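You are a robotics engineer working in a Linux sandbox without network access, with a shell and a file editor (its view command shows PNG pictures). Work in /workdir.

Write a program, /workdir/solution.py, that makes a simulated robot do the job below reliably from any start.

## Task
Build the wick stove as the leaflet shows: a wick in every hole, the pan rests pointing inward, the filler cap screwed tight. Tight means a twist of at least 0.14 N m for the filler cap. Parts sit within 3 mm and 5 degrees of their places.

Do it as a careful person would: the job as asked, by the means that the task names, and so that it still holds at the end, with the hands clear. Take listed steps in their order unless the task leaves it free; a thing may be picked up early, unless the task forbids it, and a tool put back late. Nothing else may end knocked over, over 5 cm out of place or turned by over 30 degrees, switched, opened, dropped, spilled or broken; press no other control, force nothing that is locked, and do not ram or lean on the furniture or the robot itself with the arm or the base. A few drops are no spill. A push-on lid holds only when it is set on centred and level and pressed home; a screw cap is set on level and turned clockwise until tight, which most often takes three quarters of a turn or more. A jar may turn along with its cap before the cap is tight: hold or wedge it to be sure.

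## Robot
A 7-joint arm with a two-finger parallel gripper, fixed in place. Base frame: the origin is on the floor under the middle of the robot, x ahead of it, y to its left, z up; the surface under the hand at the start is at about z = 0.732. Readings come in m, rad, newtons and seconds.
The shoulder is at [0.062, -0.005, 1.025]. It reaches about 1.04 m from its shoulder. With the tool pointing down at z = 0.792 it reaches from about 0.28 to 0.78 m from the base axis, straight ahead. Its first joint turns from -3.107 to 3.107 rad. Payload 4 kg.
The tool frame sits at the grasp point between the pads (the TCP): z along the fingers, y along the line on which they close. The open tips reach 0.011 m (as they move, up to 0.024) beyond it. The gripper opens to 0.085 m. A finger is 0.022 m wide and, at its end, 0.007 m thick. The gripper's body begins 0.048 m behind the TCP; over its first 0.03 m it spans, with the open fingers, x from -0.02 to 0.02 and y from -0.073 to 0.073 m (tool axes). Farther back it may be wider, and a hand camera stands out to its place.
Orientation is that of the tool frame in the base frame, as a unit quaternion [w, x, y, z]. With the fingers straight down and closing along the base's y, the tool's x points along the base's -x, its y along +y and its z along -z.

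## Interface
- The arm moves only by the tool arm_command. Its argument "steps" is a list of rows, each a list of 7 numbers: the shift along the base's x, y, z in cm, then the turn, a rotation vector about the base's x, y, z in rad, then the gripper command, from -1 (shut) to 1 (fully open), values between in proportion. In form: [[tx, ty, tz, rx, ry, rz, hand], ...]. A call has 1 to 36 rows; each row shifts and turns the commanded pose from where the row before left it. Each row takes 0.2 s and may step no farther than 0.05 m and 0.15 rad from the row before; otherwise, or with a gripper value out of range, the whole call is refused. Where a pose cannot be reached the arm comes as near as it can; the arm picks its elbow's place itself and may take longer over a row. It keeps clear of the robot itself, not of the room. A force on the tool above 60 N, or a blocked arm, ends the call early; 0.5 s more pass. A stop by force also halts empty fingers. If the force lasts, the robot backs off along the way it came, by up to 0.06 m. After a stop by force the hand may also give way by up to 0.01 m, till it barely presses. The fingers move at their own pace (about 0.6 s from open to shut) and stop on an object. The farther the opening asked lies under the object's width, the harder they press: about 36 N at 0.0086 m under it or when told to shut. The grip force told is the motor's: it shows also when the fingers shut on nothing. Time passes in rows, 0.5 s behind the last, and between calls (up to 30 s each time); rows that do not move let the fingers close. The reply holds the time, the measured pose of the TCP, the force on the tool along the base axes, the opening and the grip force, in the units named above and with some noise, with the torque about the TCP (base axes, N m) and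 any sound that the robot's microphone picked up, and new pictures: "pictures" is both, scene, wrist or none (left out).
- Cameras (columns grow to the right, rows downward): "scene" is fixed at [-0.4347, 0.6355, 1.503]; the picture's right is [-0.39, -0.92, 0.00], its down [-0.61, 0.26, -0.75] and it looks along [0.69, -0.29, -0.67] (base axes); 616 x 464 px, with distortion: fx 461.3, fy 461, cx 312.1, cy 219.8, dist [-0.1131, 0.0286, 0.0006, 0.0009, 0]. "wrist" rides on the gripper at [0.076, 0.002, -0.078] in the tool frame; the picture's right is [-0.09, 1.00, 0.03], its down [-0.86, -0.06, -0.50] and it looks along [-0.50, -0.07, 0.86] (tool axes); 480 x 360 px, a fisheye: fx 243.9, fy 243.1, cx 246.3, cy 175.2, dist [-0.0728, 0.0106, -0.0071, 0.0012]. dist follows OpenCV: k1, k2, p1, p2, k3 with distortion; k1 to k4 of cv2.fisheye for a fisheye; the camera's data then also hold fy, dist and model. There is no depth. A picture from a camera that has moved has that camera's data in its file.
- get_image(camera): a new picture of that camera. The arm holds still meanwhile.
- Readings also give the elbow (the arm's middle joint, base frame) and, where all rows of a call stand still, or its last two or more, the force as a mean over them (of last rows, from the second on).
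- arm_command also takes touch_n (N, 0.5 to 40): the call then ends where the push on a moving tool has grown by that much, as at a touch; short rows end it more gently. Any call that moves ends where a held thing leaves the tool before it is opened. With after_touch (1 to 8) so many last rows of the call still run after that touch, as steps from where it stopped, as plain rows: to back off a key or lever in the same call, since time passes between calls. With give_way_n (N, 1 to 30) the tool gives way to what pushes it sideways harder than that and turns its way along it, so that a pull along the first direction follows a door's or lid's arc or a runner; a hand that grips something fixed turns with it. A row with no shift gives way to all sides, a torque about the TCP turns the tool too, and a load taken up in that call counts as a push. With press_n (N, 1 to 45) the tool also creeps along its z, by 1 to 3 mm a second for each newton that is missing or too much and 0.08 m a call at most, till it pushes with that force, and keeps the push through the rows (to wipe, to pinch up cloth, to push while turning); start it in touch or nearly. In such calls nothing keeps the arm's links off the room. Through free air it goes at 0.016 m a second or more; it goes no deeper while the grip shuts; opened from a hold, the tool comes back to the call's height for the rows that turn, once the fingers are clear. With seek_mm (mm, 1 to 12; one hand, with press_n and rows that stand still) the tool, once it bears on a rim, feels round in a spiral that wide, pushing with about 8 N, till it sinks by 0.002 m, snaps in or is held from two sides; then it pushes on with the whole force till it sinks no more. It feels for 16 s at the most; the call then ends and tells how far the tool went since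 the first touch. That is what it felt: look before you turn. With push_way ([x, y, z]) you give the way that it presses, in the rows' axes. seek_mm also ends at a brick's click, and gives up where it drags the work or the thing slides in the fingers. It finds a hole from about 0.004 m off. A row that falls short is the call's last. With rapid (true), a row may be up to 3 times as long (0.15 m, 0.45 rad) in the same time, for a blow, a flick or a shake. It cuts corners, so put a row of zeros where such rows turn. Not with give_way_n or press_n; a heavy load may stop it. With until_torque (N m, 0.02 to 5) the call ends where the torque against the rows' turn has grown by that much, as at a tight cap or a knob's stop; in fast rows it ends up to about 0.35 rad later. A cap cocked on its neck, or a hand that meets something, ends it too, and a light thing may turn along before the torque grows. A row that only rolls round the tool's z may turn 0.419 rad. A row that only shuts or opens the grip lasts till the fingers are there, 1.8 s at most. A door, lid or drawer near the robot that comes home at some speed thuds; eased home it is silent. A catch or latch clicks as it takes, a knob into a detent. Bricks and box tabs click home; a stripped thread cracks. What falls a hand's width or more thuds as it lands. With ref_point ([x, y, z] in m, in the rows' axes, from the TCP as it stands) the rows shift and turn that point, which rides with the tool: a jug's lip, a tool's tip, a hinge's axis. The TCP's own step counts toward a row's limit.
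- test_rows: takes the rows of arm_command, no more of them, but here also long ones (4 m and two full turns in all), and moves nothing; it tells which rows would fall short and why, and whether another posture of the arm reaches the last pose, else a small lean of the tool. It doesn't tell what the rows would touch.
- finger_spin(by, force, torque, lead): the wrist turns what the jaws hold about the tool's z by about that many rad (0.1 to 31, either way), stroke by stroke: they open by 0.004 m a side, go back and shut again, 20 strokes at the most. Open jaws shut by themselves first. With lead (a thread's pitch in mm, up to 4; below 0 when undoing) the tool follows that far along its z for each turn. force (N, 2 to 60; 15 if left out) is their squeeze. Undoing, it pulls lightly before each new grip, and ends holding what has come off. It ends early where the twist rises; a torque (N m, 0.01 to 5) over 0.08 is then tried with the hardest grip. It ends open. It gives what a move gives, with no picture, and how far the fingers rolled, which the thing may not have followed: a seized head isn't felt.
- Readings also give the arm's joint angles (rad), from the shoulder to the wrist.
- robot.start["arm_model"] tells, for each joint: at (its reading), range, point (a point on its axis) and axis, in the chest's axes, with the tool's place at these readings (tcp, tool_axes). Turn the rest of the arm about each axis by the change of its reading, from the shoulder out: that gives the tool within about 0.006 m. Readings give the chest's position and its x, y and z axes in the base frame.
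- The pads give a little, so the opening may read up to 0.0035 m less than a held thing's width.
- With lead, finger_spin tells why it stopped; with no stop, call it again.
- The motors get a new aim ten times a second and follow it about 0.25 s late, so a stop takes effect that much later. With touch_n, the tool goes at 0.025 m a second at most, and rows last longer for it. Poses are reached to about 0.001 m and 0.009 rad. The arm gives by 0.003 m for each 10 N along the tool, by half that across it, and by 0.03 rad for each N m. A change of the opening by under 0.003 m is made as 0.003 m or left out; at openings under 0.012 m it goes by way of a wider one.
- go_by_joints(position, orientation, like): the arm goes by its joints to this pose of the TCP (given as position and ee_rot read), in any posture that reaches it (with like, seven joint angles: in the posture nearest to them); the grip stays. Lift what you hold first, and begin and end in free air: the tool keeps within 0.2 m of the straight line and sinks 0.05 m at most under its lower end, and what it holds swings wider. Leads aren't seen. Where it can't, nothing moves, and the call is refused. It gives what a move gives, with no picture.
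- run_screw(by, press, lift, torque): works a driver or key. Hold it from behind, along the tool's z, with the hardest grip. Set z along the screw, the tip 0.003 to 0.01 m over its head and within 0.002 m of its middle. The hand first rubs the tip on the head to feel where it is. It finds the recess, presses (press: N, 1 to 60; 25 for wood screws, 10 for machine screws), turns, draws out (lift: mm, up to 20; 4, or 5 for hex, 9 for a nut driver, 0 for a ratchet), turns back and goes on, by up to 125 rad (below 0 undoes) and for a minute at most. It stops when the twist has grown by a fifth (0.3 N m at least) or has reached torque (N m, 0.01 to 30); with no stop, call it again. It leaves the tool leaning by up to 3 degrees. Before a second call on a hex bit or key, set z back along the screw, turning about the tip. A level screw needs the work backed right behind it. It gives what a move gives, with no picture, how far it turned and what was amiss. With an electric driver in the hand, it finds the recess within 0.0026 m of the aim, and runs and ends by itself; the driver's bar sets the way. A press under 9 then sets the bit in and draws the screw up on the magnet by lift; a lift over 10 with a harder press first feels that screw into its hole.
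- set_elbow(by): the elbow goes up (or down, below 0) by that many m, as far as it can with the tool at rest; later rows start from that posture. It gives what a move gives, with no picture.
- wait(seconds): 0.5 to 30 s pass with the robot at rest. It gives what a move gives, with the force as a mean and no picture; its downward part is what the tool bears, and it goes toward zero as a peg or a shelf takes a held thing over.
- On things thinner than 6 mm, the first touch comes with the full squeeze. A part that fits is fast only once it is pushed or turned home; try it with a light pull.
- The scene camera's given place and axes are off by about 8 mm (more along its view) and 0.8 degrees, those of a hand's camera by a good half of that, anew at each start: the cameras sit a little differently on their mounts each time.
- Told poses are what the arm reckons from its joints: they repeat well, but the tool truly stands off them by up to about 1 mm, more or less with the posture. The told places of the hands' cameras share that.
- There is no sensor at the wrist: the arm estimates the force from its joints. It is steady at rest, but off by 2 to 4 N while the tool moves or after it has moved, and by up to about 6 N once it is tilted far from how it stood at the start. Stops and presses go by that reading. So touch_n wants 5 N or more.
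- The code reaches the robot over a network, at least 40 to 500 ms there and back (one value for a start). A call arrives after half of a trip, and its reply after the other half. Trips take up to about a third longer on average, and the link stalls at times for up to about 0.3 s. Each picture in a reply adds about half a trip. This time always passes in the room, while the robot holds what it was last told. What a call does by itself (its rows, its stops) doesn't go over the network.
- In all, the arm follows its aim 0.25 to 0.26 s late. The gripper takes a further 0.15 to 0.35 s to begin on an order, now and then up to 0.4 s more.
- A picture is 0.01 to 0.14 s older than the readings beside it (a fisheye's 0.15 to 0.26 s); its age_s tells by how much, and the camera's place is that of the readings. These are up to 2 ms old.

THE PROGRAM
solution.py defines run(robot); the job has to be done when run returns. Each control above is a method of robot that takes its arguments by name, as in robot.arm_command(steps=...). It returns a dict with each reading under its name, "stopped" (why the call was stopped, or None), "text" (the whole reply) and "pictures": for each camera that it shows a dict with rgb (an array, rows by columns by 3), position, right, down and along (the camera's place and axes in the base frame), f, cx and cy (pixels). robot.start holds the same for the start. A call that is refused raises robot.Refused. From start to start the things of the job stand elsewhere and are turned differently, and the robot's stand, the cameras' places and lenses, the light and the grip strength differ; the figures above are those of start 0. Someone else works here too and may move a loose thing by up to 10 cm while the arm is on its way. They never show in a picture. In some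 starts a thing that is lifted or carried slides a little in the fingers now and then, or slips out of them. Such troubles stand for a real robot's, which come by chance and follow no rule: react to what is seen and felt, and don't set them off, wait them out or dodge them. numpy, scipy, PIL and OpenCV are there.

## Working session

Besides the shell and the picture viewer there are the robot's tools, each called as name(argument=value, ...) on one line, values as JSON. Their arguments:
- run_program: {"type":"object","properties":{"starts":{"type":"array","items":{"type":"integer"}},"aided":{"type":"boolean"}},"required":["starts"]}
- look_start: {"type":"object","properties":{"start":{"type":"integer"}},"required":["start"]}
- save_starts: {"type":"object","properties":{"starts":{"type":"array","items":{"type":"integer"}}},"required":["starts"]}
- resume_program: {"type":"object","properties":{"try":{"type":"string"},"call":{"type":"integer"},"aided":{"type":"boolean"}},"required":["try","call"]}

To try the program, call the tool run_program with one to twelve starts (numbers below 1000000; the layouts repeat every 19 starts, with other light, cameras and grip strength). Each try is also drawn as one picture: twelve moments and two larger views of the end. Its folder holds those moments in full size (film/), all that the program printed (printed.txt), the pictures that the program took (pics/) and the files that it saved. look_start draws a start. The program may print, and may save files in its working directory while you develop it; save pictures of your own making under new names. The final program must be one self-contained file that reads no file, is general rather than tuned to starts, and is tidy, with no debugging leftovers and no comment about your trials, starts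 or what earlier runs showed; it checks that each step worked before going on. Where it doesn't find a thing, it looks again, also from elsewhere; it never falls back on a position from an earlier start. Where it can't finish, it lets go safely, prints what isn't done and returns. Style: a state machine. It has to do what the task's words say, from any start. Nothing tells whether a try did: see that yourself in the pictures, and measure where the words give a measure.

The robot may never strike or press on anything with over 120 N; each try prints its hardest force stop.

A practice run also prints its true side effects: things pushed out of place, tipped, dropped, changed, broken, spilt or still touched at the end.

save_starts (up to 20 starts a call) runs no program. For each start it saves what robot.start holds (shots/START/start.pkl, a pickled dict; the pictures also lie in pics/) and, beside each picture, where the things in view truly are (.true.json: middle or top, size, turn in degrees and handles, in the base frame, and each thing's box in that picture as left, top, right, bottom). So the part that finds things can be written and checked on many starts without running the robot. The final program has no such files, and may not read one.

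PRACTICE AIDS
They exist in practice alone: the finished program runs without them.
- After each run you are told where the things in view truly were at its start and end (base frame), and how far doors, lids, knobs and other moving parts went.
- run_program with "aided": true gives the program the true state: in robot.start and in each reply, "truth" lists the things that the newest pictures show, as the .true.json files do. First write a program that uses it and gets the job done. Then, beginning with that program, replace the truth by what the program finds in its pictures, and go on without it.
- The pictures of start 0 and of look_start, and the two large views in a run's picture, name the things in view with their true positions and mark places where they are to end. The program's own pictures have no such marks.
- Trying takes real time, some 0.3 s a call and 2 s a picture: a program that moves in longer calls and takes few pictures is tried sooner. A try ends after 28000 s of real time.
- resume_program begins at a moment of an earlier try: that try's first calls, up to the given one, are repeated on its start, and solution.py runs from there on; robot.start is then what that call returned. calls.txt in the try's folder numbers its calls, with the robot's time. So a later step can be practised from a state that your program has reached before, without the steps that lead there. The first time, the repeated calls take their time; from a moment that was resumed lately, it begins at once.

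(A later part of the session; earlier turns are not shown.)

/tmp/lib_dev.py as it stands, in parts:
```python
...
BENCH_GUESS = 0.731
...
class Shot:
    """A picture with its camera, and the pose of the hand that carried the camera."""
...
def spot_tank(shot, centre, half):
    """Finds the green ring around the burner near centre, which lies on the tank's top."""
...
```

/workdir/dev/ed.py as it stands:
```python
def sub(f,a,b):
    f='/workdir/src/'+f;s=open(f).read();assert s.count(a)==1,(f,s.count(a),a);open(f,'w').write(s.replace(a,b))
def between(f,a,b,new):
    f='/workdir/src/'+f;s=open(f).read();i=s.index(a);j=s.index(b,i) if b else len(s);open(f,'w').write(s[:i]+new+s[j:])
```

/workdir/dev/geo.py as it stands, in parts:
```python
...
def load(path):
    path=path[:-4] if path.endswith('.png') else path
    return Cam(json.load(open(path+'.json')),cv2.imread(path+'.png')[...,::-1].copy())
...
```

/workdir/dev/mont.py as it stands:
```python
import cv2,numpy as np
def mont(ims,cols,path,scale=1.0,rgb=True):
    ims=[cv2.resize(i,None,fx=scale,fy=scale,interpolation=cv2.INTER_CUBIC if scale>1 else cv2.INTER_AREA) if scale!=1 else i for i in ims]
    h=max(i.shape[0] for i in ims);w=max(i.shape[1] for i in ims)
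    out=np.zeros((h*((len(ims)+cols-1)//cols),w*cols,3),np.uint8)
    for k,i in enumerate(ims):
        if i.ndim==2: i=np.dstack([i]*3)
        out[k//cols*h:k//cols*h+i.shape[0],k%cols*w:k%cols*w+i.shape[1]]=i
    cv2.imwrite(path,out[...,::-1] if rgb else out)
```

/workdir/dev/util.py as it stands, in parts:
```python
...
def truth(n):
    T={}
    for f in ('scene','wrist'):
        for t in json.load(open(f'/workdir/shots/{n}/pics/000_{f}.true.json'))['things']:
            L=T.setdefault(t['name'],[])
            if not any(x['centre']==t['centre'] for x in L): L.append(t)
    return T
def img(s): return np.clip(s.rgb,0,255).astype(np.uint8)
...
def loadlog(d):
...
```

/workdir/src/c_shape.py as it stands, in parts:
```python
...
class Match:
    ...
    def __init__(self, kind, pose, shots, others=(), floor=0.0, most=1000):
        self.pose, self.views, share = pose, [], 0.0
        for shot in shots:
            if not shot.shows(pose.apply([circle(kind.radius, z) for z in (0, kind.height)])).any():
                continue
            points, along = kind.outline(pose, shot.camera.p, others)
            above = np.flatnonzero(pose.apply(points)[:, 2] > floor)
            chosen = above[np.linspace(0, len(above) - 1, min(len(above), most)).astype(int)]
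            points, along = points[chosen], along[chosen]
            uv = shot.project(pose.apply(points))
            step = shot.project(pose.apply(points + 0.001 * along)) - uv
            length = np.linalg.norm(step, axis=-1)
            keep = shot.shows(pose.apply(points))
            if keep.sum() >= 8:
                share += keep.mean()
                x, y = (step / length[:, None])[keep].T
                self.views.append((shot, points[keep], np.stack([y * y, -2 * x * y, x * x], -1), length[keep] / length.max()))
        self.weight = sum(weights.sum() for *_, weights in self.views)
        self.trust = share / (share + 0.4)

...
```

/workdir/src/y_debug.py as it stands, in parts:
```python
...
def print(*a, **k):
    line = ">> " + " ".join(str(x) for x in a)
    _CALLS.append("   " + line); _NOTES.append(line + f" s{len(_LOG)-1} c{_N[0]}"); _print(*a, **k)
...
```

```bash
cd /workdir; grep -n -B8 -A8 "blocked" runs/012_start37/trace.txt | cut -c1-220 | head -40; python3 - <<'E'
import sys;sys.path.insert(0,'dev')
from util import *
L=loadlog('runs/012_start37')
for s in L[:26]: print(s.tag[:20],s.r['joint angles'],s.r['elbow'],s.r['position'])
st=pickle.load(open('shots/0/start.pkl','rb'));print(st['arm_model']['range'])
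E
```

```text
41-27 t42.2 send/rest/shoot/_shoot2/survey [0.3669, 0.4959, 1.023] F[0.95, -0.13, 0.32] T[-0.09, 0.25, -0.12] gap 0.0851 j7 -1.272 
42-   shot 12 survey
43-28 t43.8 send/follow/go/survey [0.2289, 0.5567, 1.0246] F[1.9, 0.0, 0.0] T[-0.17, 0.3, -0.11] gap 0.0851 j7 -1.288 
44-29 t44.6 send/rest/shoot/_shoot2/survey [0.2284, 0.557, 1.0242] F[0.56, -0.8, 0.08] T[-0.04, 0.13, -0.09] gap 0.0851 j7 -1.288 
45-   shot 13 survey
46-30 t46.2 send/follow/go/survey [0.079, 0.5798, 1.0246] F[0.8, -1.6, 0.2] T[0.21, 0.16, 0.06] gap 0.0851 j7 -1.292 
47-31 t47.0 send/rest/shoot/_shoot2/survey [0.0798, 0.58, 1.024] F[1.3, -1.83, 0.17] T[0.26, 0.24, 0.07] gap 0.0851 j7 -1.29 
48-   shot 14 survey
49:32 t50.3 send/follow/go/survey [-0.0339, 0.5714, 1.0234] F[-0.9, -1.1, 0.0] T[0.08, -0.07, 0.1] gap 0.0851 j7 -1.623 stops so far: 1 stopped in row 4: the arm was blocked (arm near the robot's body); the commanded pos
50:   >> filler cap, survey: the arm was stopped: stopped in row 4: the arm was blocked (arm near the robot's body); the commanded pose is now the measured one
51-33 t51.1 send/rest/shoot/_shoot2/recover [-0.0294, 0.5722, 1.0234] F[0.85, 0.11, -0.01] T[-0.05, 0.23, 0.01] gap 0.0851 j7 -1.623 stops so far: 1
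52-   shot 15 recover
53-34 t52.5 send/line/recover [-0.0294, 0.572, 1.0729] F[2.6, -0.1, -0.7] T[-0.11, 0.37, -0.05] gap 0.0851 j7 -1.602 stops so far: 1
54-35 t53.9 send/rest/grip/survey [-0.0295, 0.5719, 1.0735] F[2.54, 0.18, 0.0] T[-0.15, 0.36, -0.07] gap 0.0851 j7 -1.602 stops so far: 1
55-36 t59.8 send/follow/go/survey [0.6455, -0.0132, 1.0247] F[1.5, 0.1, 0.4] T[-0.02, 0.29, -0.1] gap 0.0851 j7 -1.482 stops so far: 1
56-37 t60.7 send/rest/shoot/_shoot2/survey [0.6455, -0.0132, 1.0247] F[1.84, -0.26, 0.32] T[0.02, 0.34, -0.13] gap 0.0851 j7 -1.484 stops so far: 1
57-   shot 16 survey
58-38 t62.2 send/follow/go/survey [0.6291, 0.1374, 1.0237] F[1.4, -0.6, -0.1] T[0.06, 0.2, -0.07] gap 0.0851 j7 -1.508 stops so far: 1
calibrate [0.826, 0.723, -0.077, 0.885, 0.056, 1.536, 2.623] [0.2522, 0.2009, 1.3409] [0.4471, 0.4474, 1.0211]
calibrate [0.89, 0.698, 0.052, 1.218, -0.04, 1.227, 2.147] [0.235, 0.2069, 1.3469] [0.426, 0.4323, 0.9309]
calibrate [0.506, 0.667, 0.059, 1.447, -0.522, 1.122, 1.904] [0.291, 0.122, 1.355] [0.4653, 0.3527, 0.9116]
calibrate [1.227, 0.581, 0.45, 1.487, -0.272, 1.129, 0.688] [0.1441, 0.2181, 1.3748] [0.3521, 0.4138, 0.9306]
calibrate [0.946, 1.061, 0.524, 0.501, -0.487, 1.969, -0.082] [0.281, 0.2961, 1.228] [0.4327, 0.4455, 0.9528]
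calibrate [1.361, 0.641, 0.826, 1.527, -0.494, 1.199, -0.611] [0.12, 0.2482, 1.3591] [0.3777, 0.3794, 0.9308]
calibrate [1.777, 0.538, 1.087, 1.881, -0.684, 0.686, -1.232] [0.0228, 0.217, 1.3831] [0.3537, 0.4197, 0.9396]
calibrate [1.361, 0.962, 1.072, 1.04, -0.806, 1.52, -2.051] [0.1412, 0.3389, 1.2611] [0.4149, 0.4941, 0.9312]
survey [0.459, 0.857, 1.121, 0.932, -0.625, 1.653, -1.222] [0.3531, 0.134, 1.296] [0.6452, -0.0133, 1.0242]
survey [0.716, 0.843, 1.091, 0.944, -0.602, 1.632, -1.229] [0.3059, 0.2021, 1.3] [0.6291, 0.1376, 1.024]
survey [0.97, 0.834, 1.059, 0.946, -0.572, 1.621, -1.244] [0.2451, 0.2551, 1.3029] [0.5742, 0.2785, 1.0236]
survey [1.213, 0.826, 1.021, 0.939, -0.552, 1.621, -1.248] [0.1768, 0.29, 1.3061] [0.4858, 0.4008, 1.0241]
survey [1.461, 0.808, 0.956, 0.944, -0.497, 1.604, -1.272] [0.102, 0.305, 1.3118] [0.3669, 0.4959, 1.023]
survey [1.724, 0.798, 0.942, 0.955, -0.48, 1.59, -1.288] [0.021, 0.3019, 1.3151] [0.2284, 0.557, 1.0242]
survey [1.97, 0.775, 0.892, 0.974, -0.45, 1.569, -1.29] [-0.049, 0.277, 1.3221] [0.0798, 0.58, 1.024]
recover [1.819, 0.686, 0.047, 0.948, 0.11, 1.515, -1.623] [-0.0, 0.26, 1.3501] [-0.0294, 0.5722, 1.0234]
survey [0.23, 0.724, 0.44, 0.911, -0.147, 1.548, -1.484] [0.335, 0.058, 1.3381] [0.6455, -0.0132, 1.0247]
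survey [0.468, 0.714, 0.377, 0.925, -0.105, 1.529, -1.508] [0.3101, 0.12, 1.3411] [0.6292, 0.1376, 1.0235]
survey [0.702, 0.707, 0.312, 0.929, -0.061, 1.524, -1.529] [0.2729, 0.173, 1.3439] [0.5738, 0.2789, 1.0235]
survey [0.934, 0.705, 0.248, 0.925, -0.019, 1.527, -1.553] [0.227, 0.217, 1.344] [0.4854, 0.4006, 1.0236]
survey [1.168, 0.696, 0.183, 0.935, 0.026, 1.517, -1.576] [0.1711, 0.2469, 1.347] [0.3671, 0.4958, 1.0231]
survey [1.398, 0.693, 0.115, 0.937, 0.066, 1.517, -1.597] [0.1121, 0.2639, 1.348] [0.2288, 0.5573, 1.0233]
survey [1.628, 0.689, 0.047, 0.941, 0.106, 1.52, -1.621] [0.0502, 0.2679, 1.349] [0.0793, 0.5804, 1.0243]
survey [1.862, 0.684, -0.021, 0.951, 0.154, 1.515, -1.646] [-0.0111, 0.256, 1.3508] [-0.0715, 0.5634, 1.0236]
locate [0.588, 0.541, -0.271, 2.108, 0.279, 0.522, 0.503] [0.242, 0.115, 1.3862] [0.314, 0.2579, 0.8054]
pick [0.623, 0.628, -0.223, 2.129, 0.321, 0.417, 0.466] [0.263, 0.1389, 1.3659] [0.3143, 0.2574, 0.7702]
[[-3.05433, 3.05433], [-2.19911, 2.19911], [-3.05433, 3.05433], [0.03491, 2.53073], [-3.05433, 3.05433], [-2.04204, 2.04204], [-3.05433, 3.05433]]
```

```bash
cd /workdir; python3 - <<'E'
import sys;sys.path.insert(0,'dev')
from util import *
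L=loadlog('runs/012_start31')
sh=[s for s in L if s.tag.startswith('survey')][:8]
mont([img(s) for s in sh],4,'/tmp/m.png')
E
```

```text
(no output)
```

View /tmp/m.png

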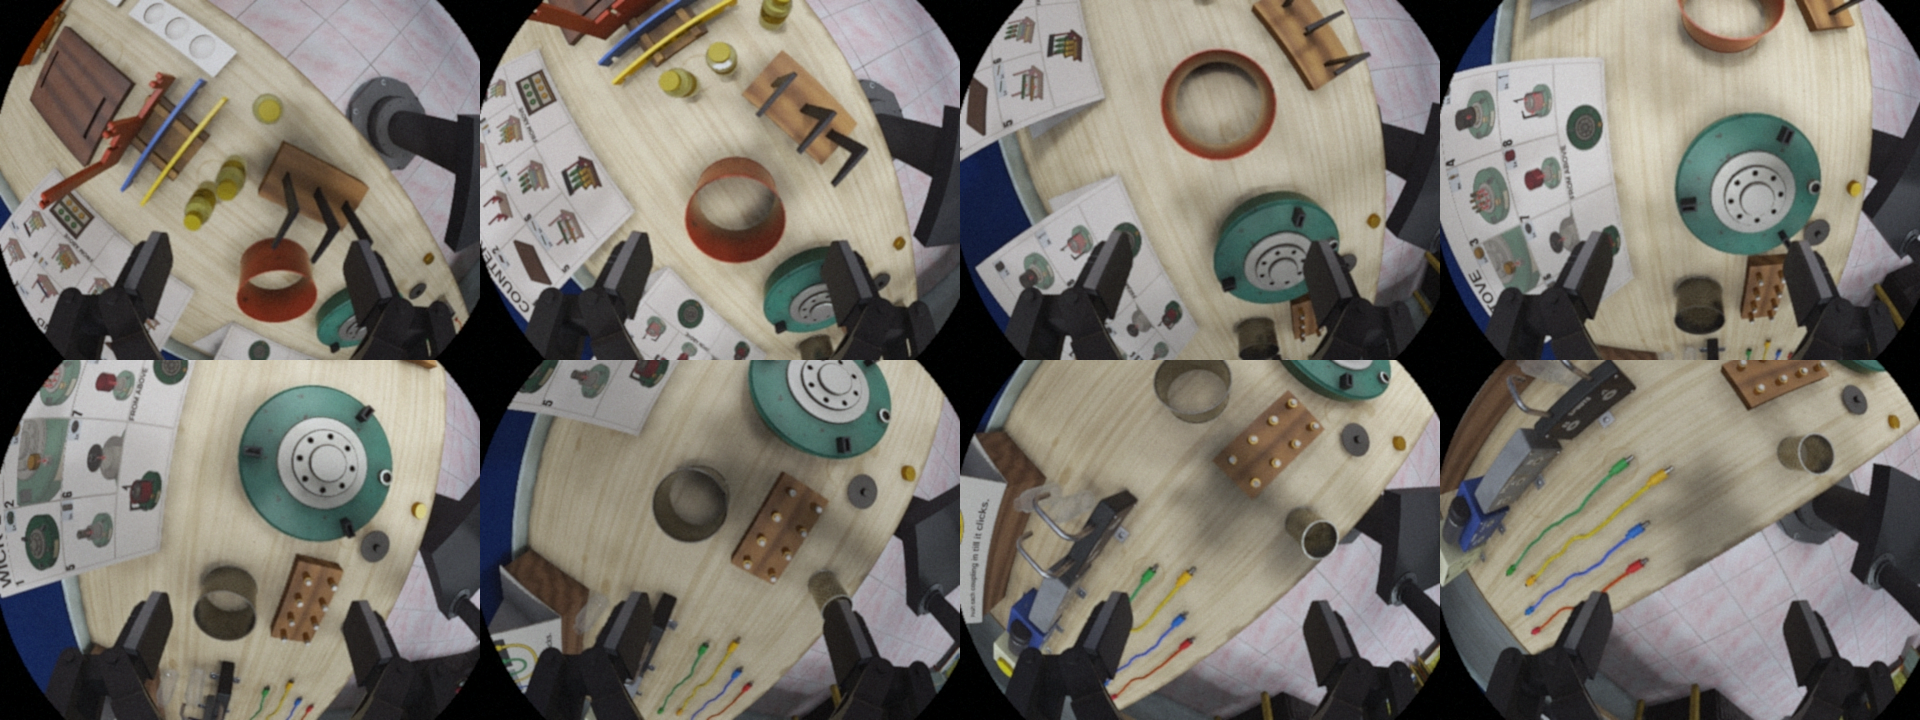

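```bash
cd /workdir; cat dev/t20.py; python3 - <<'E'
import glob,re,collections,numpy as np
D=collections.defaultdict(list);P=collections.defaultdict(list)
for f in glob.glob('runs/012_*/notes.txt'):
    for l in open(f):
        k=re.sub(r' \d$','',l.split(':')[0])
        if ': inspect' in l: D[k].append([float(x) for x in l.split(': inspect')[1].split()[2:8]])
        if ': press' in l: P[k].append(float(l.split()[-1]))
for k,v in D.items():
    v=np.array(v);print(k,len(v),'score',v[:,0].min(),'xy',np.hypot(v[:,2],v[:,3]).max().round(1),'z',v[:,4].min(),v[:,4].max(),'tilt',v[:,5].max(),'press',np.percentile(P[k],[0,5,95,100]).round(1) if P[k] else '')
E
grep -h "seek\|since the first" runs/012_start{36,37,40}/trace.txt | cut -c1-420; grep -h "torque asked" runs/012_start36/trace.txt | cut -c1-500
```

```text
from util import *
res={}
for d in sys.argv[2:]:
    L=loadlog(d);steps=leaflet();names=[s.name for s in steps]
    steps[9].seat=upright(UP*0.060);steps[12].seat=upright(UP*0.052)
    for n,st in enumerate(steps):
        sh=[s for s in L if s.step==st.name and 'inspect' in s.tag]
        if len(sh)<2: continue
        tank=sh[0].things[0].pose;stove=[t for t in sh[0].things if level_distance(t.pose.p,tank.p)<0.1]
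        for tag,s2,oth in [('pos',st,stove[:-1])]+([('neg',steps[n+1],stove)] if n<15 else []):
            seat=tank@s2.seat
            if s2.kind is CAP: seat=seat.shifted(UP*-0.007)
            m=Match(s2.kind,seat,sh,oth)
            if not m.views: continue
            p,sc=m.best(freedom(0.001,0.002,0.015,0.03*(s2.kind is REST)),rounds=12)
            mid=seat.local(p.apply(UP*s2.kind.height))-UP*s2.kind.height
            res.setdefault((s2.kind.name,tag),[]).append([sc,np.hypot(*mid[:2])*1000,mid[2]*1000,p.tilt/DEG,tint_of(s2.kind,p,sh)])
pickle.dump(res,open(sys.argv[1],'wb'))
filler cap 22 score 0.6 xy 1.1 z -2.06 0.97 tilt 0.9 press 
wick 95 score 0.36 xy 1.1 z -2.53 1.27 tilt 1.37 press [-0.8 -0.5  0.5  1.8]
wide sleeve 12 score 0.6 xy 1.0 z -2.54 -1.15 tilt 0.59 press [-1.1 -0.9  1.9  4. ]
narrow sleeve 12 score 0.57 xy 1.0 z -0.61 2.84 tilt 1.12 press [-0.4 -0.3  1.2  2.6]
flame spreader 12 score 0.56 xy 0.9 z 0.07 0.99 tilt 0.97 press [-1.5 -0.8  0.1  0.1]
wind shield 12 score 0.65 xy 1.3 z -0.97 0.13 tilt 1.19 press [-0.4 -0.4  1.3  2.1]
pan rest 34 score 0.35 xy 2.9 z -1.44 1.51 tilt 1.45 press [-1.1 -0.6  4.3 15.5]
447 t882.4 send/rest/seat [0.4976, 0.4095, 0.9073] F[0.86, -0.28, 4.88] T[-0.17, 0.16, -0.07] gap 0.0047 j7 0.948 the tool went since the first touch: [0.0006, 0.0024, -0.0259] stopped in row 4: it sank and bears again, or is held from two sides; the commanded pose is now the measured one
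   # pan rest 1: seek s100 c448 -0.51
491 t864.9 send/rest/seat [0.4595, 0.3478, 0.9067] F[1.18, -0.21, 5.77] T[-0.08, 0.12, 0.06] gap 0.0048 j7 1.192 the tool went since the first touch: [-0.0048, -0.0002, -0.026] stops so far: 1 stopped in row 4: it sank and bears again, or is held from two sides; the commanded pose is now the measured one
   # pan rest 2: seek s100 c492 0.30
498 t983.8 send/rest/seat [0.5681, 0.5843, 0.9187] F[0.17, -0.8, 6.2] T[-0.06, -0.27, -0.13] gap 0.0047 j7 0.028 the tool went since the first touch: [-0.0033, 0.0041, -0.0266] stopped in row 4: it sank and bears again, or is held from two sides; the commanded pose is now the measured one
   # pan rest 2: seek s93 c499 4.23
78 t217.4 tighten [0.404, 0.432, 0.8047] F[2.11, 0.51, 0.28] T[-0.19, 0.42, -0.17] gap 0.0445 j7 -0.375 fingers rolled: 1.518 strokes: 3 stopped: the twist at the wrist rose to the torque asked for
```

```bash
cd /workdir; export OMP_NUM_THREADS=1; python3 dev/t20.py /tmp/a.pkl runs/012_start2* runs/012_start31 runs/012_start32 & python3 dev/t20.py /tmp/b.pkl runs/012_start3[3-8] runs/012_start4*; wait; python3 - <<'E'
import pickle,numpy as np
np.set_printoptions(precision=2,suppress=True,linewidth=160)
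a=pickle.load(open('/tmp/a.pkl','rb'));b=pickle.load(open('/tmp/b.pkl','rb'))
for k in sorted(a):
    v=np.array(a[k]+b.get(k,[]));r=v[:,0]*(0.6+0.4*v[:,4]);print(k,len(v),'score',np.percentile(v[:,0],[0,3,50,97,100]),'tint',np.percentile(v[:,4],[0,3,50,97,100]),'rating',np.percentile(r,[0,3,50,97,100]))
E
grep -n "pan rest 2" runs/012_start37/notes.txt | head -8; grep -n "pan rest 2: \(tank\|insp\)" runs/012_start37/notes.txt
```

```text
151:pan rest 2: plan s96 c425 0.25 0.00 0.01
152:pan rest 2: locate s98 c429 0.69 64.33 0.98 err 0.6 -0.7 0.3 tilt 1.7/2 yaw 0.2
153:pan rest 2: track s99 c434 0.55 0.55 -0.06 4.80 err 0.4 -0.8 0.1 tilt 1.7/2 yaw 0.1
154:pan rest 2: track s100 c436 0.68 0.68 0.09 4.80 err 0.7 -0.1 -0.5 tilt 0.1/0 yaw -0.5
155:pan rest 2: tank s100 c436 0.61 56.60 err 0.1 -0.4 0.7 tilt 0.0/0 yaw 1.3
156:pan rest 2: touch s100 c440 26.79
157:pan rest 2: touch s100 c443 26.28
158:pan rest 2: touch s100 c445 26.58
155:pan rest 2: tank s100 c436 0.61 56.60 err 0.1 -0.4 0.7 tilt 0.0/0 yaw 1.3
173:pan rest 2: tank s102 c500 0.51 191.93 err 0.1 -0.9 0.7 tilt 0.0/0 yaw 0.1
174:pan rest 2: inspect s102 c500 0.51 0.98 -0.22 2.17 -0.29 0.54 err 0.5 1.3 -0.2 tilt 0.5/2 yaw -0.1Traceback (most recent call last):
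  File "/workdir/dev/t20.py", line 15, in <module>
    p,sc=m.best(freedom(0.001,0.002,0.015,0.03*(s2.kind is REST)),rounds=12)
         ~~~~~~^^^^^^^^^^^^^^^^^^^^^^^^^^^^^^^^^^^^^^^^^^^^^^^^^^^^^^^^^^^^^
  File "/tmp/lib_dev.py", line 553, in best
    pivot = self.pose.apply(UP * self.kind.height) if pivot is None else pivot
                                 ^^^^^^^^^
AttributeError: 'Match' object has no attribute 'kind'
Traceback (most recent call last):
  File "/workdir/dev/t20.py", line 15, in <module>
    p,sc=m.best(freedom(0.001,0.002,0.015,0.03*(s2.kind is REST)),rounds=12)
         ~~~~~~^^^^^^^^^^^^^^^^^^^^^^^^^^^^^^^^^^^^^^^^^^^^^^^^^^^^^^^^^^^^^
  File "/tmp/lib_dev.py", line 553, in best
    pivot = self.pose.apply(UP * self.kind.height) if pivot is None else pivot
                                 ^^^^^^^^^
AttributeError: 'Match' object has no attribute 'kind'
Traceback (most recent call last):
  File "<stdin>", line 3, in <module>
FileNotFoundError: [Errno 2] No such file or directory: '/tmp/a.pkl'
```

```bash
cd /workdir; python3 - <<'E'
import sys;sys.path.insert(0,'dev')
from ed import *
sub('c_shape.py',"self.pose, self.views, share = pose, [], 0.0","self.kind, self.pose, self.views, share = kind, pose, [], 0.0")
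E
export OMP_NUM_THREADS=1; python3 dev/t20.py /tmp/a.pkl runs/012_start2* runs/012_start31 runs/012_start32 & python3 dev/t20.py /tmp/b.pkl runs/012_start3[3-8] runs/012_start4*; wait; python3 - <<'E'
import pickle,numpy as np
np.set_printoptions(precision=2,suppress=True,linewidth=160)
a=pickle.load(open('/tmp/a.pkl','rb'));b=pickle.load(open('/tmp/b.pkl','rb'))
for k in sorted(a):
    v=np.array(a[k]+b.get(k,[]));r=v[:,0]*(0.6+0.4*v[:,4]);print(k,len(v),'score',np.percentile(v[:,0],[0,3,50,97,100]),'tint',np.percentile(v[:,4],[0,3,50,97,100]),'rating',np.percentile(r,[0,3,50,97,100]))
E
for d in runs/012_*; do grep -h "\(shield\|pan rest .\): tank" $d/notes.txt | head -8 | awk '{printf "%s/%d %s,%s,%s | ", $(NF-9), $(NF-8), $(NF-6), $(NF-5), $NF}'; echo; done
```

```text
('filler cap', 'pos') 11 score [0.45 0.45 0.49 0.53 0.53] tint [0.74 0.74 0.87 0.97 0.98] rating [0.44 0.44 0.47 0.52 0.52]
('flame spreader', 'neg') 12 score [0.32 0.32 0.4  0.46 0.47] tint [0.83 0.84 0.88 0.95 0.95] rating [0.3  0.31 0.38 0.43 0.43]
('flame spreader', 'pos') 12 score [0.56 0.56 0.61 0.65 0.65] tint [0.74 0.75 0.89 0.97 0.97] rating [0.54 0.54 0.58 0.62 0.63]
('narrow sleeve', 'neg') 12 score [0.17 0.18 0.2  0.21 0.22] tint [1. 1. 1. 1. 1.] rating [0.17 0.18 0.2  0.21 0.22]
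('narrow sleeve', 'pos') 12 score [0.56 0.56 0.58 0.6  0.61] tint [1. 1. 1. 1. 1.] rating [0.56 0.56 0.58 0.6  0.61]
('pan rest', 'neg') 34 score [0.06 0.07 0.13 0.2  0.23] tint [0.08 0.1  0.21 0.46 0.51] rating [0.04 0.04 0.09 0.15 0.15]
('pan rest', 'pos') 34 score [0.34 0.39 0.52 0.6  0.61] tint [0.94 0.98 0.98 0.98 0.98] rating [0.33 0.39 0.52 0.59 0.61]
('wick', 'neg') 95 score [0.15 0.16 0.2  0.3  0.34] tint [0.02 0.02 0.04 0.08 0.14] rating [0.09 0.1  0.13 0.18 0.21]
('wick', 'pos') 95 score [0.36 0.38 0.44 0.49 0.51] tint [0.33 0.37 0.58 0.76 0.8 ] rating [0.3  0.3  0.36 0.43 0.45]
('wide sleeve', 'neg') 11 score [0.19 0.19 0.2  0.22 0.22] tint [1. 1. 1. 1. 1.] rating [0.19 0.19 0.2  0.22 0.22]
('wide sleeve', 'pos') 12 score [0.6  0.6  0.62 0.64 0.65] tint [1. 1. 1. 1. 1.] rating [0.6  0.6  0.62 0.64 0.65]
('wind shield', 'neg') 12 score [0.13 0.14 0.15 0.22 0.22] tint [0.02 0.02 0.02 0.02 0.03] rating [0.08 0.08 0.09 0.13 0.13]
('wind shield', 'pos') 12 score [0.65 0.65 0.66 0.67 0.67] tint [0.25 0.25 0.31 0.36 0.36] rating [0.46 0.46 0.48 0.5  0.5 ]
0.52/112 -0.1,1.1,0.5 | 0.53/236 -0.1,0.9,0.5 | 0.60/66 -0.2,0.4,0.6 | 0.54/227 -0.5,0.2,0.6 | 0.55/129 -0.7,0.7,0.5 | 0.53/129 -0.8,0.4,0.6 | 0.53/129 -0.5,0.8,0.1 | 0.54/129 -0.8,0.3,0.5 | 
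0.55/99 -1.3,-0.2,-0.4 | 0.54/225 -0.7,0.2,-0.3 | 0.61/62 -0.1,-0.1,-0.3 | 0.54/232 -0.3,-0.7,-0.4 | 0.71/32 0.2,1.1,-0.3 | 0.55/182 -0.4,0.7,-0.5 | 0.60/89 -0.7,0.4,-0.3 | 0.62/143 -1.0,0.2,-0.6 | 
0.48/98 0.1,1.5,-0.0 | 0.55/244 0.5,0.8,-0.0 | 0.62/53 0.0,0.6,0.2 | 0.56/207 0.9,0.5,-0.0 | 0.62/44 0.7,2.2,0.3 | 0.58/160 0.6,1.6,0.2 | 0.54/57 0.3,0.4,-0.3 | 0.58/195 0.4,1.1,0.1 | 
0.56/111 -0.9,1.3,-0.3 | 0.56/236 -0.9,1.0,0.1 | 0.59/60 -0.7,0.2,0.4 | 0.55/231 -0.3,0.4,-0.3 | 0.61/63 -0.3,1.8,-0.5 | 0.59/141 -0.5,1.7,-0.3 | 0.60/58 -0.4,0.9,-0.3 | 0.57/210 -1.3,1.3,-0.2 | 
0.56/126 0.9,0.1,-0.4 | 0.56/246 0.2,0.6,-0.2 | 0.59/66 0.3,0.1,-0.4 | 0.58/265 0.5,-0.2,-0.4 | 0.61/64 0.9,1.4,-0.4 | 0.59/140 0.7,1.3,-0.4 | 0.59/62 0.3,0.2,-0.7 | 0.58/251 0.5,0.8,-0.4 | 
0.57/111 0.0,-0.5,-0.5 | 0.53/251 -0.3,-0.8,-0.2 | 0.62/65 0.7,-0.9,-0.3 | 0.61/150 0.3,-1.1,-0.3 | 0.59/55 -0.6,0.8,-0.1 | 0.58/139 -0.5,0.4,-0.3 | 0.57/64 -1.2,-1.0,-0.2 | 0.54/146 -1.1,-1.4,-0.3 | 
0.54/111 -0.3,-0.0,0.3 | 0.57/240 0.3,-0.5,0.3 | 0.61/56 0.3,-1.4,0.3 | 0.58/148 0.0,-1.5,0.1 | 0.58/57 1.4,0.4,0.3 | 0.60/138 0.6,-0.0,0.2 | 0.59/54 -1.1,0.0,0.5 | 0.58/142 -0.8,-0.2,0.2 | 
0.58/135 -1.1,0.0,-0.5 | 0.56/237 -0.7,-0.2,-0.2 | 0.55/65 -0.8,-0.6,-0.5 | 0.55/242 -0.8,-0.8,-0.3 | 0.63/44 0.2,0.3,-0.5 | 0.55/174 -0.3,-0.2,-0.3 | 0.62/62 -1.1,-0.5,-0.4 | 0.54/234 -1.1,-0.3,-0.1 | 
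0.52/116 1.0,-0.9,-0.1 | 0.52/244 0.4,-0.1,0.1 | 0.61/66 -0.5,-0.1,0.2 | 0.56/196 0.1,-0.1,0.1 | 0.61/56 0.1,-0.4,1.3 | 0.51/191 0.1,-0.9,0.1 | 0.57/54 1.6,0.6,0.3 | 0.55/140 1.4,0.4,0.1 | 
0.48/109 1.5,-0.7,-0.6 | 0.54/241 1.0,0.1,-0.1 | 0.63/72 2.1,0.0,0.0 | 0.57/215 2.0,-0.2,0.4 | 0.64/64 0.9,0.7,0.2 | 0.55/206 0.6,0.8,0.1 | 0.59/58 0.9,0.3,0.2 | 0.55/212 0.7,-0.4,0.3 | 
0.53/115 -0.8,1.5,0.3 | 0.55/234 -0.6,1.5,0.3 | 0.60/59 0.0,0.9,0.3 | 0.56/216 -0.0,0.5,0.4 | 0.69/35 0.9,1.9,0.4 | 0.56/180 0.2,0.4,0.2 | 0.57/58 -0.5,0.0,0.2 | 0.58/210 -0.3,0.2,0.3 | 
0.55/113 -1.0,0.9,-0.2 | 0.57/225 -1.0,0.8,-0.1 | 0.66/68 -0.5,0.6,-0.2 | 0.55/235 -0.5,0.5,-0.2 | 0.55/115 -0.5,0.4,-0.3 | 0.58/229 -0.4,0.3,-0.1 | 
```

```bash
cd /workdir; python3 - <<'E'
import sys;sys.path.insert(0,'dev')
from util import *
for d in sorted(glob.glob('runs/012_*')):
    log=sum((pickle.load(open(f,'rb'))[1] for f in sorted(glob.glob(d+'/log*.pkl'))),[])
    J=np.array([r['joint angles'] for r in log]);E=np.array([r['elbow'] for r in log])
    print(d[-2:],J.min(0).round(1),J.max(0).round(1),E[:,2].min(),J[7:,2][::9].round(1))
for n in range(19):
    st=pickle.load(open(f'shots/{n}/start.pkl','rb'));s=Shot(st['pictures']['scene'])
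    p=spot_tank(s,np.array([0.06,0,BENCH_GUESS+0.05]),0.9);print(n,(p-truth(n)['stove tank'][0]['centre']).round(3)[:2],end=' ')
E
```

```text
22 [-0.2  0.5 -1.3  0.5 -0.4  0.6 -2.4] [1.9 1.2 0.5 1.6 1.  1.8 2.5] 1.2 [ 0.4 -0.8 -0.8 -1.  -0.9 -1.  -0.5 -0.5 -0.4 -0.3 -0.4 -0.4 -0.4 -0.4  0.2 -0.3]
23 [ 0.2  0.5 -0.9  0.5 -0.4  0.3 -2.5] [1.9 1.1 0.9 2.  0.8 1.8 2.5] 1.216 [ 0.4 -0.8 -0.5 -0.5 -0.2 -0.4  0.   0.1  0.7 -0.3 -0.3 -0.8]
27 [ 0.   0.6 -1.1  0.5 -0.8  0.6 -2.3] [1.9 1.1 1.  1.8 0.9 1.8 2.6] 1.209 [ 0.9 -0.4 -0.7 -0.8 -0.3 -0.4 -0.4 -0.3 -0.2 -0.6  0.2]
29 [-0.3  0.3 -1.6  0.5 -0.6  0.4 -2. ] [1.9 1.1 1.1 2.2 1.1 1.9 2.6] 1.2121 [ 0.9 -0.  -1.1 -1.1 -1.  -0.9 -1.  -0.8 -0.7 -1.3 -0.4]
31 [ 0.1  0.4 -0.1  0.9 -1.1  0.5 -1.8] [2.  1.  1.6 2.1 0.  1.9 2.7] 1.2357 [1.5 0.7 0.7 0.2 0.4 0.4 0.7 0.3 0.3 0.2 0.9 0.5 0.3]
32 [-0.2  0.3 -1.4  0.6 -0.6  0.4 -2.7] [1.9 1.2 1.  2.2 1.  1.9 2.6] 1.1771 [ 0.8 -0.4 -0.9 -0.9 -0.9 -0.9 -1.  -0.9 -0.7 -0.8 -0.8]
33 [ 0.1  0.3 -1.5  0.6 -0.4  0.3 -2.6] [1.9 1.2 0.7 2.3 1.1 1.9 2.4] 1.179 [ 0.6 -0.4 -0.8 -1.  -1.1 -1.3 -0.9 -0.5 -0.8 -0.7 -0.3 -0.5]
36 [-0.   0.6 -1.2  0.5 -0.7  0.6 -2.3] [1.9 1.2 0.9 1.7 1.  1.8 2.6] 1.1799 [ 0.8 -0.2 -0.9 -1.  -1.  -0.6 -0.2 -0.2 -0.7 -0.6 -0.4  0.1]
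37 [-0.   0.2 -1.1  0.5 -0.8  0.4 -2.1] [2.  1.2 1.1 2.2 0.9 2.  2.6] 1.199 [ 1.1  0.4 -0.2 -0.9 -0.5 -0.5 -0.4 -0.4 -0.2 -0.1 -0.1  0.1]
38 [ 0.1  0.4 -0.8  0.6 -0.7  0.4 -2.4] [2.  1.1 1.  2.2 0.6 1.9 2.6] 1.2159 [ 1.  -0.1 -0.5 -0.4 -0.4 -0.5  0.1 -0.3 -0.2 -0.6 -0.1]
40 [ 0.2  0.6 -1.3  0.5 -0.7  0.5 -2.5] [1.9 1.2 0.9 1.9 1.  1.8 2.6] 1.1959 [ 0.8 -0.2 -1.  -1.  -1.  -0.6 -0.5 -0.4 -0.2 -0.2  0.2]
44 [ 0.1  0.5 -1.3  0.5 -0.4  0.6 -2.3] [1.9 1.2 0.6 2.  1.1 1.8 2.5] 1.1671 [ 0.5 -0.9 -0.9 -0.9 -0.8 -1.  -0.7 -0.5 -0.1 -0.6 -0.4 -0.5]
0 [ 0.02  -0.001] 1 [0.    0.022] 2 [ 0.012 -0.019] 3 [ 0.026 -0.001] 4 [0.015 0.007] 5 [ 0.001 -0.026] 6 [0.005 0.003] 7 [ 0.006 -0.028] 8 [-0.005 -0.001] 9 [-0.006  0.01 ] 10 [ 0.002 -0.009] 11 [-0.016 -0.019] 12 [-0.002 -0.026] 13 [0.007 0.006] 14 [ 0.001 -0.004] 15 [ 0.006 -0.009] 16 [0.01  0.001] 17 [0.004 0.001] 18 [0.008 0.001] 
```

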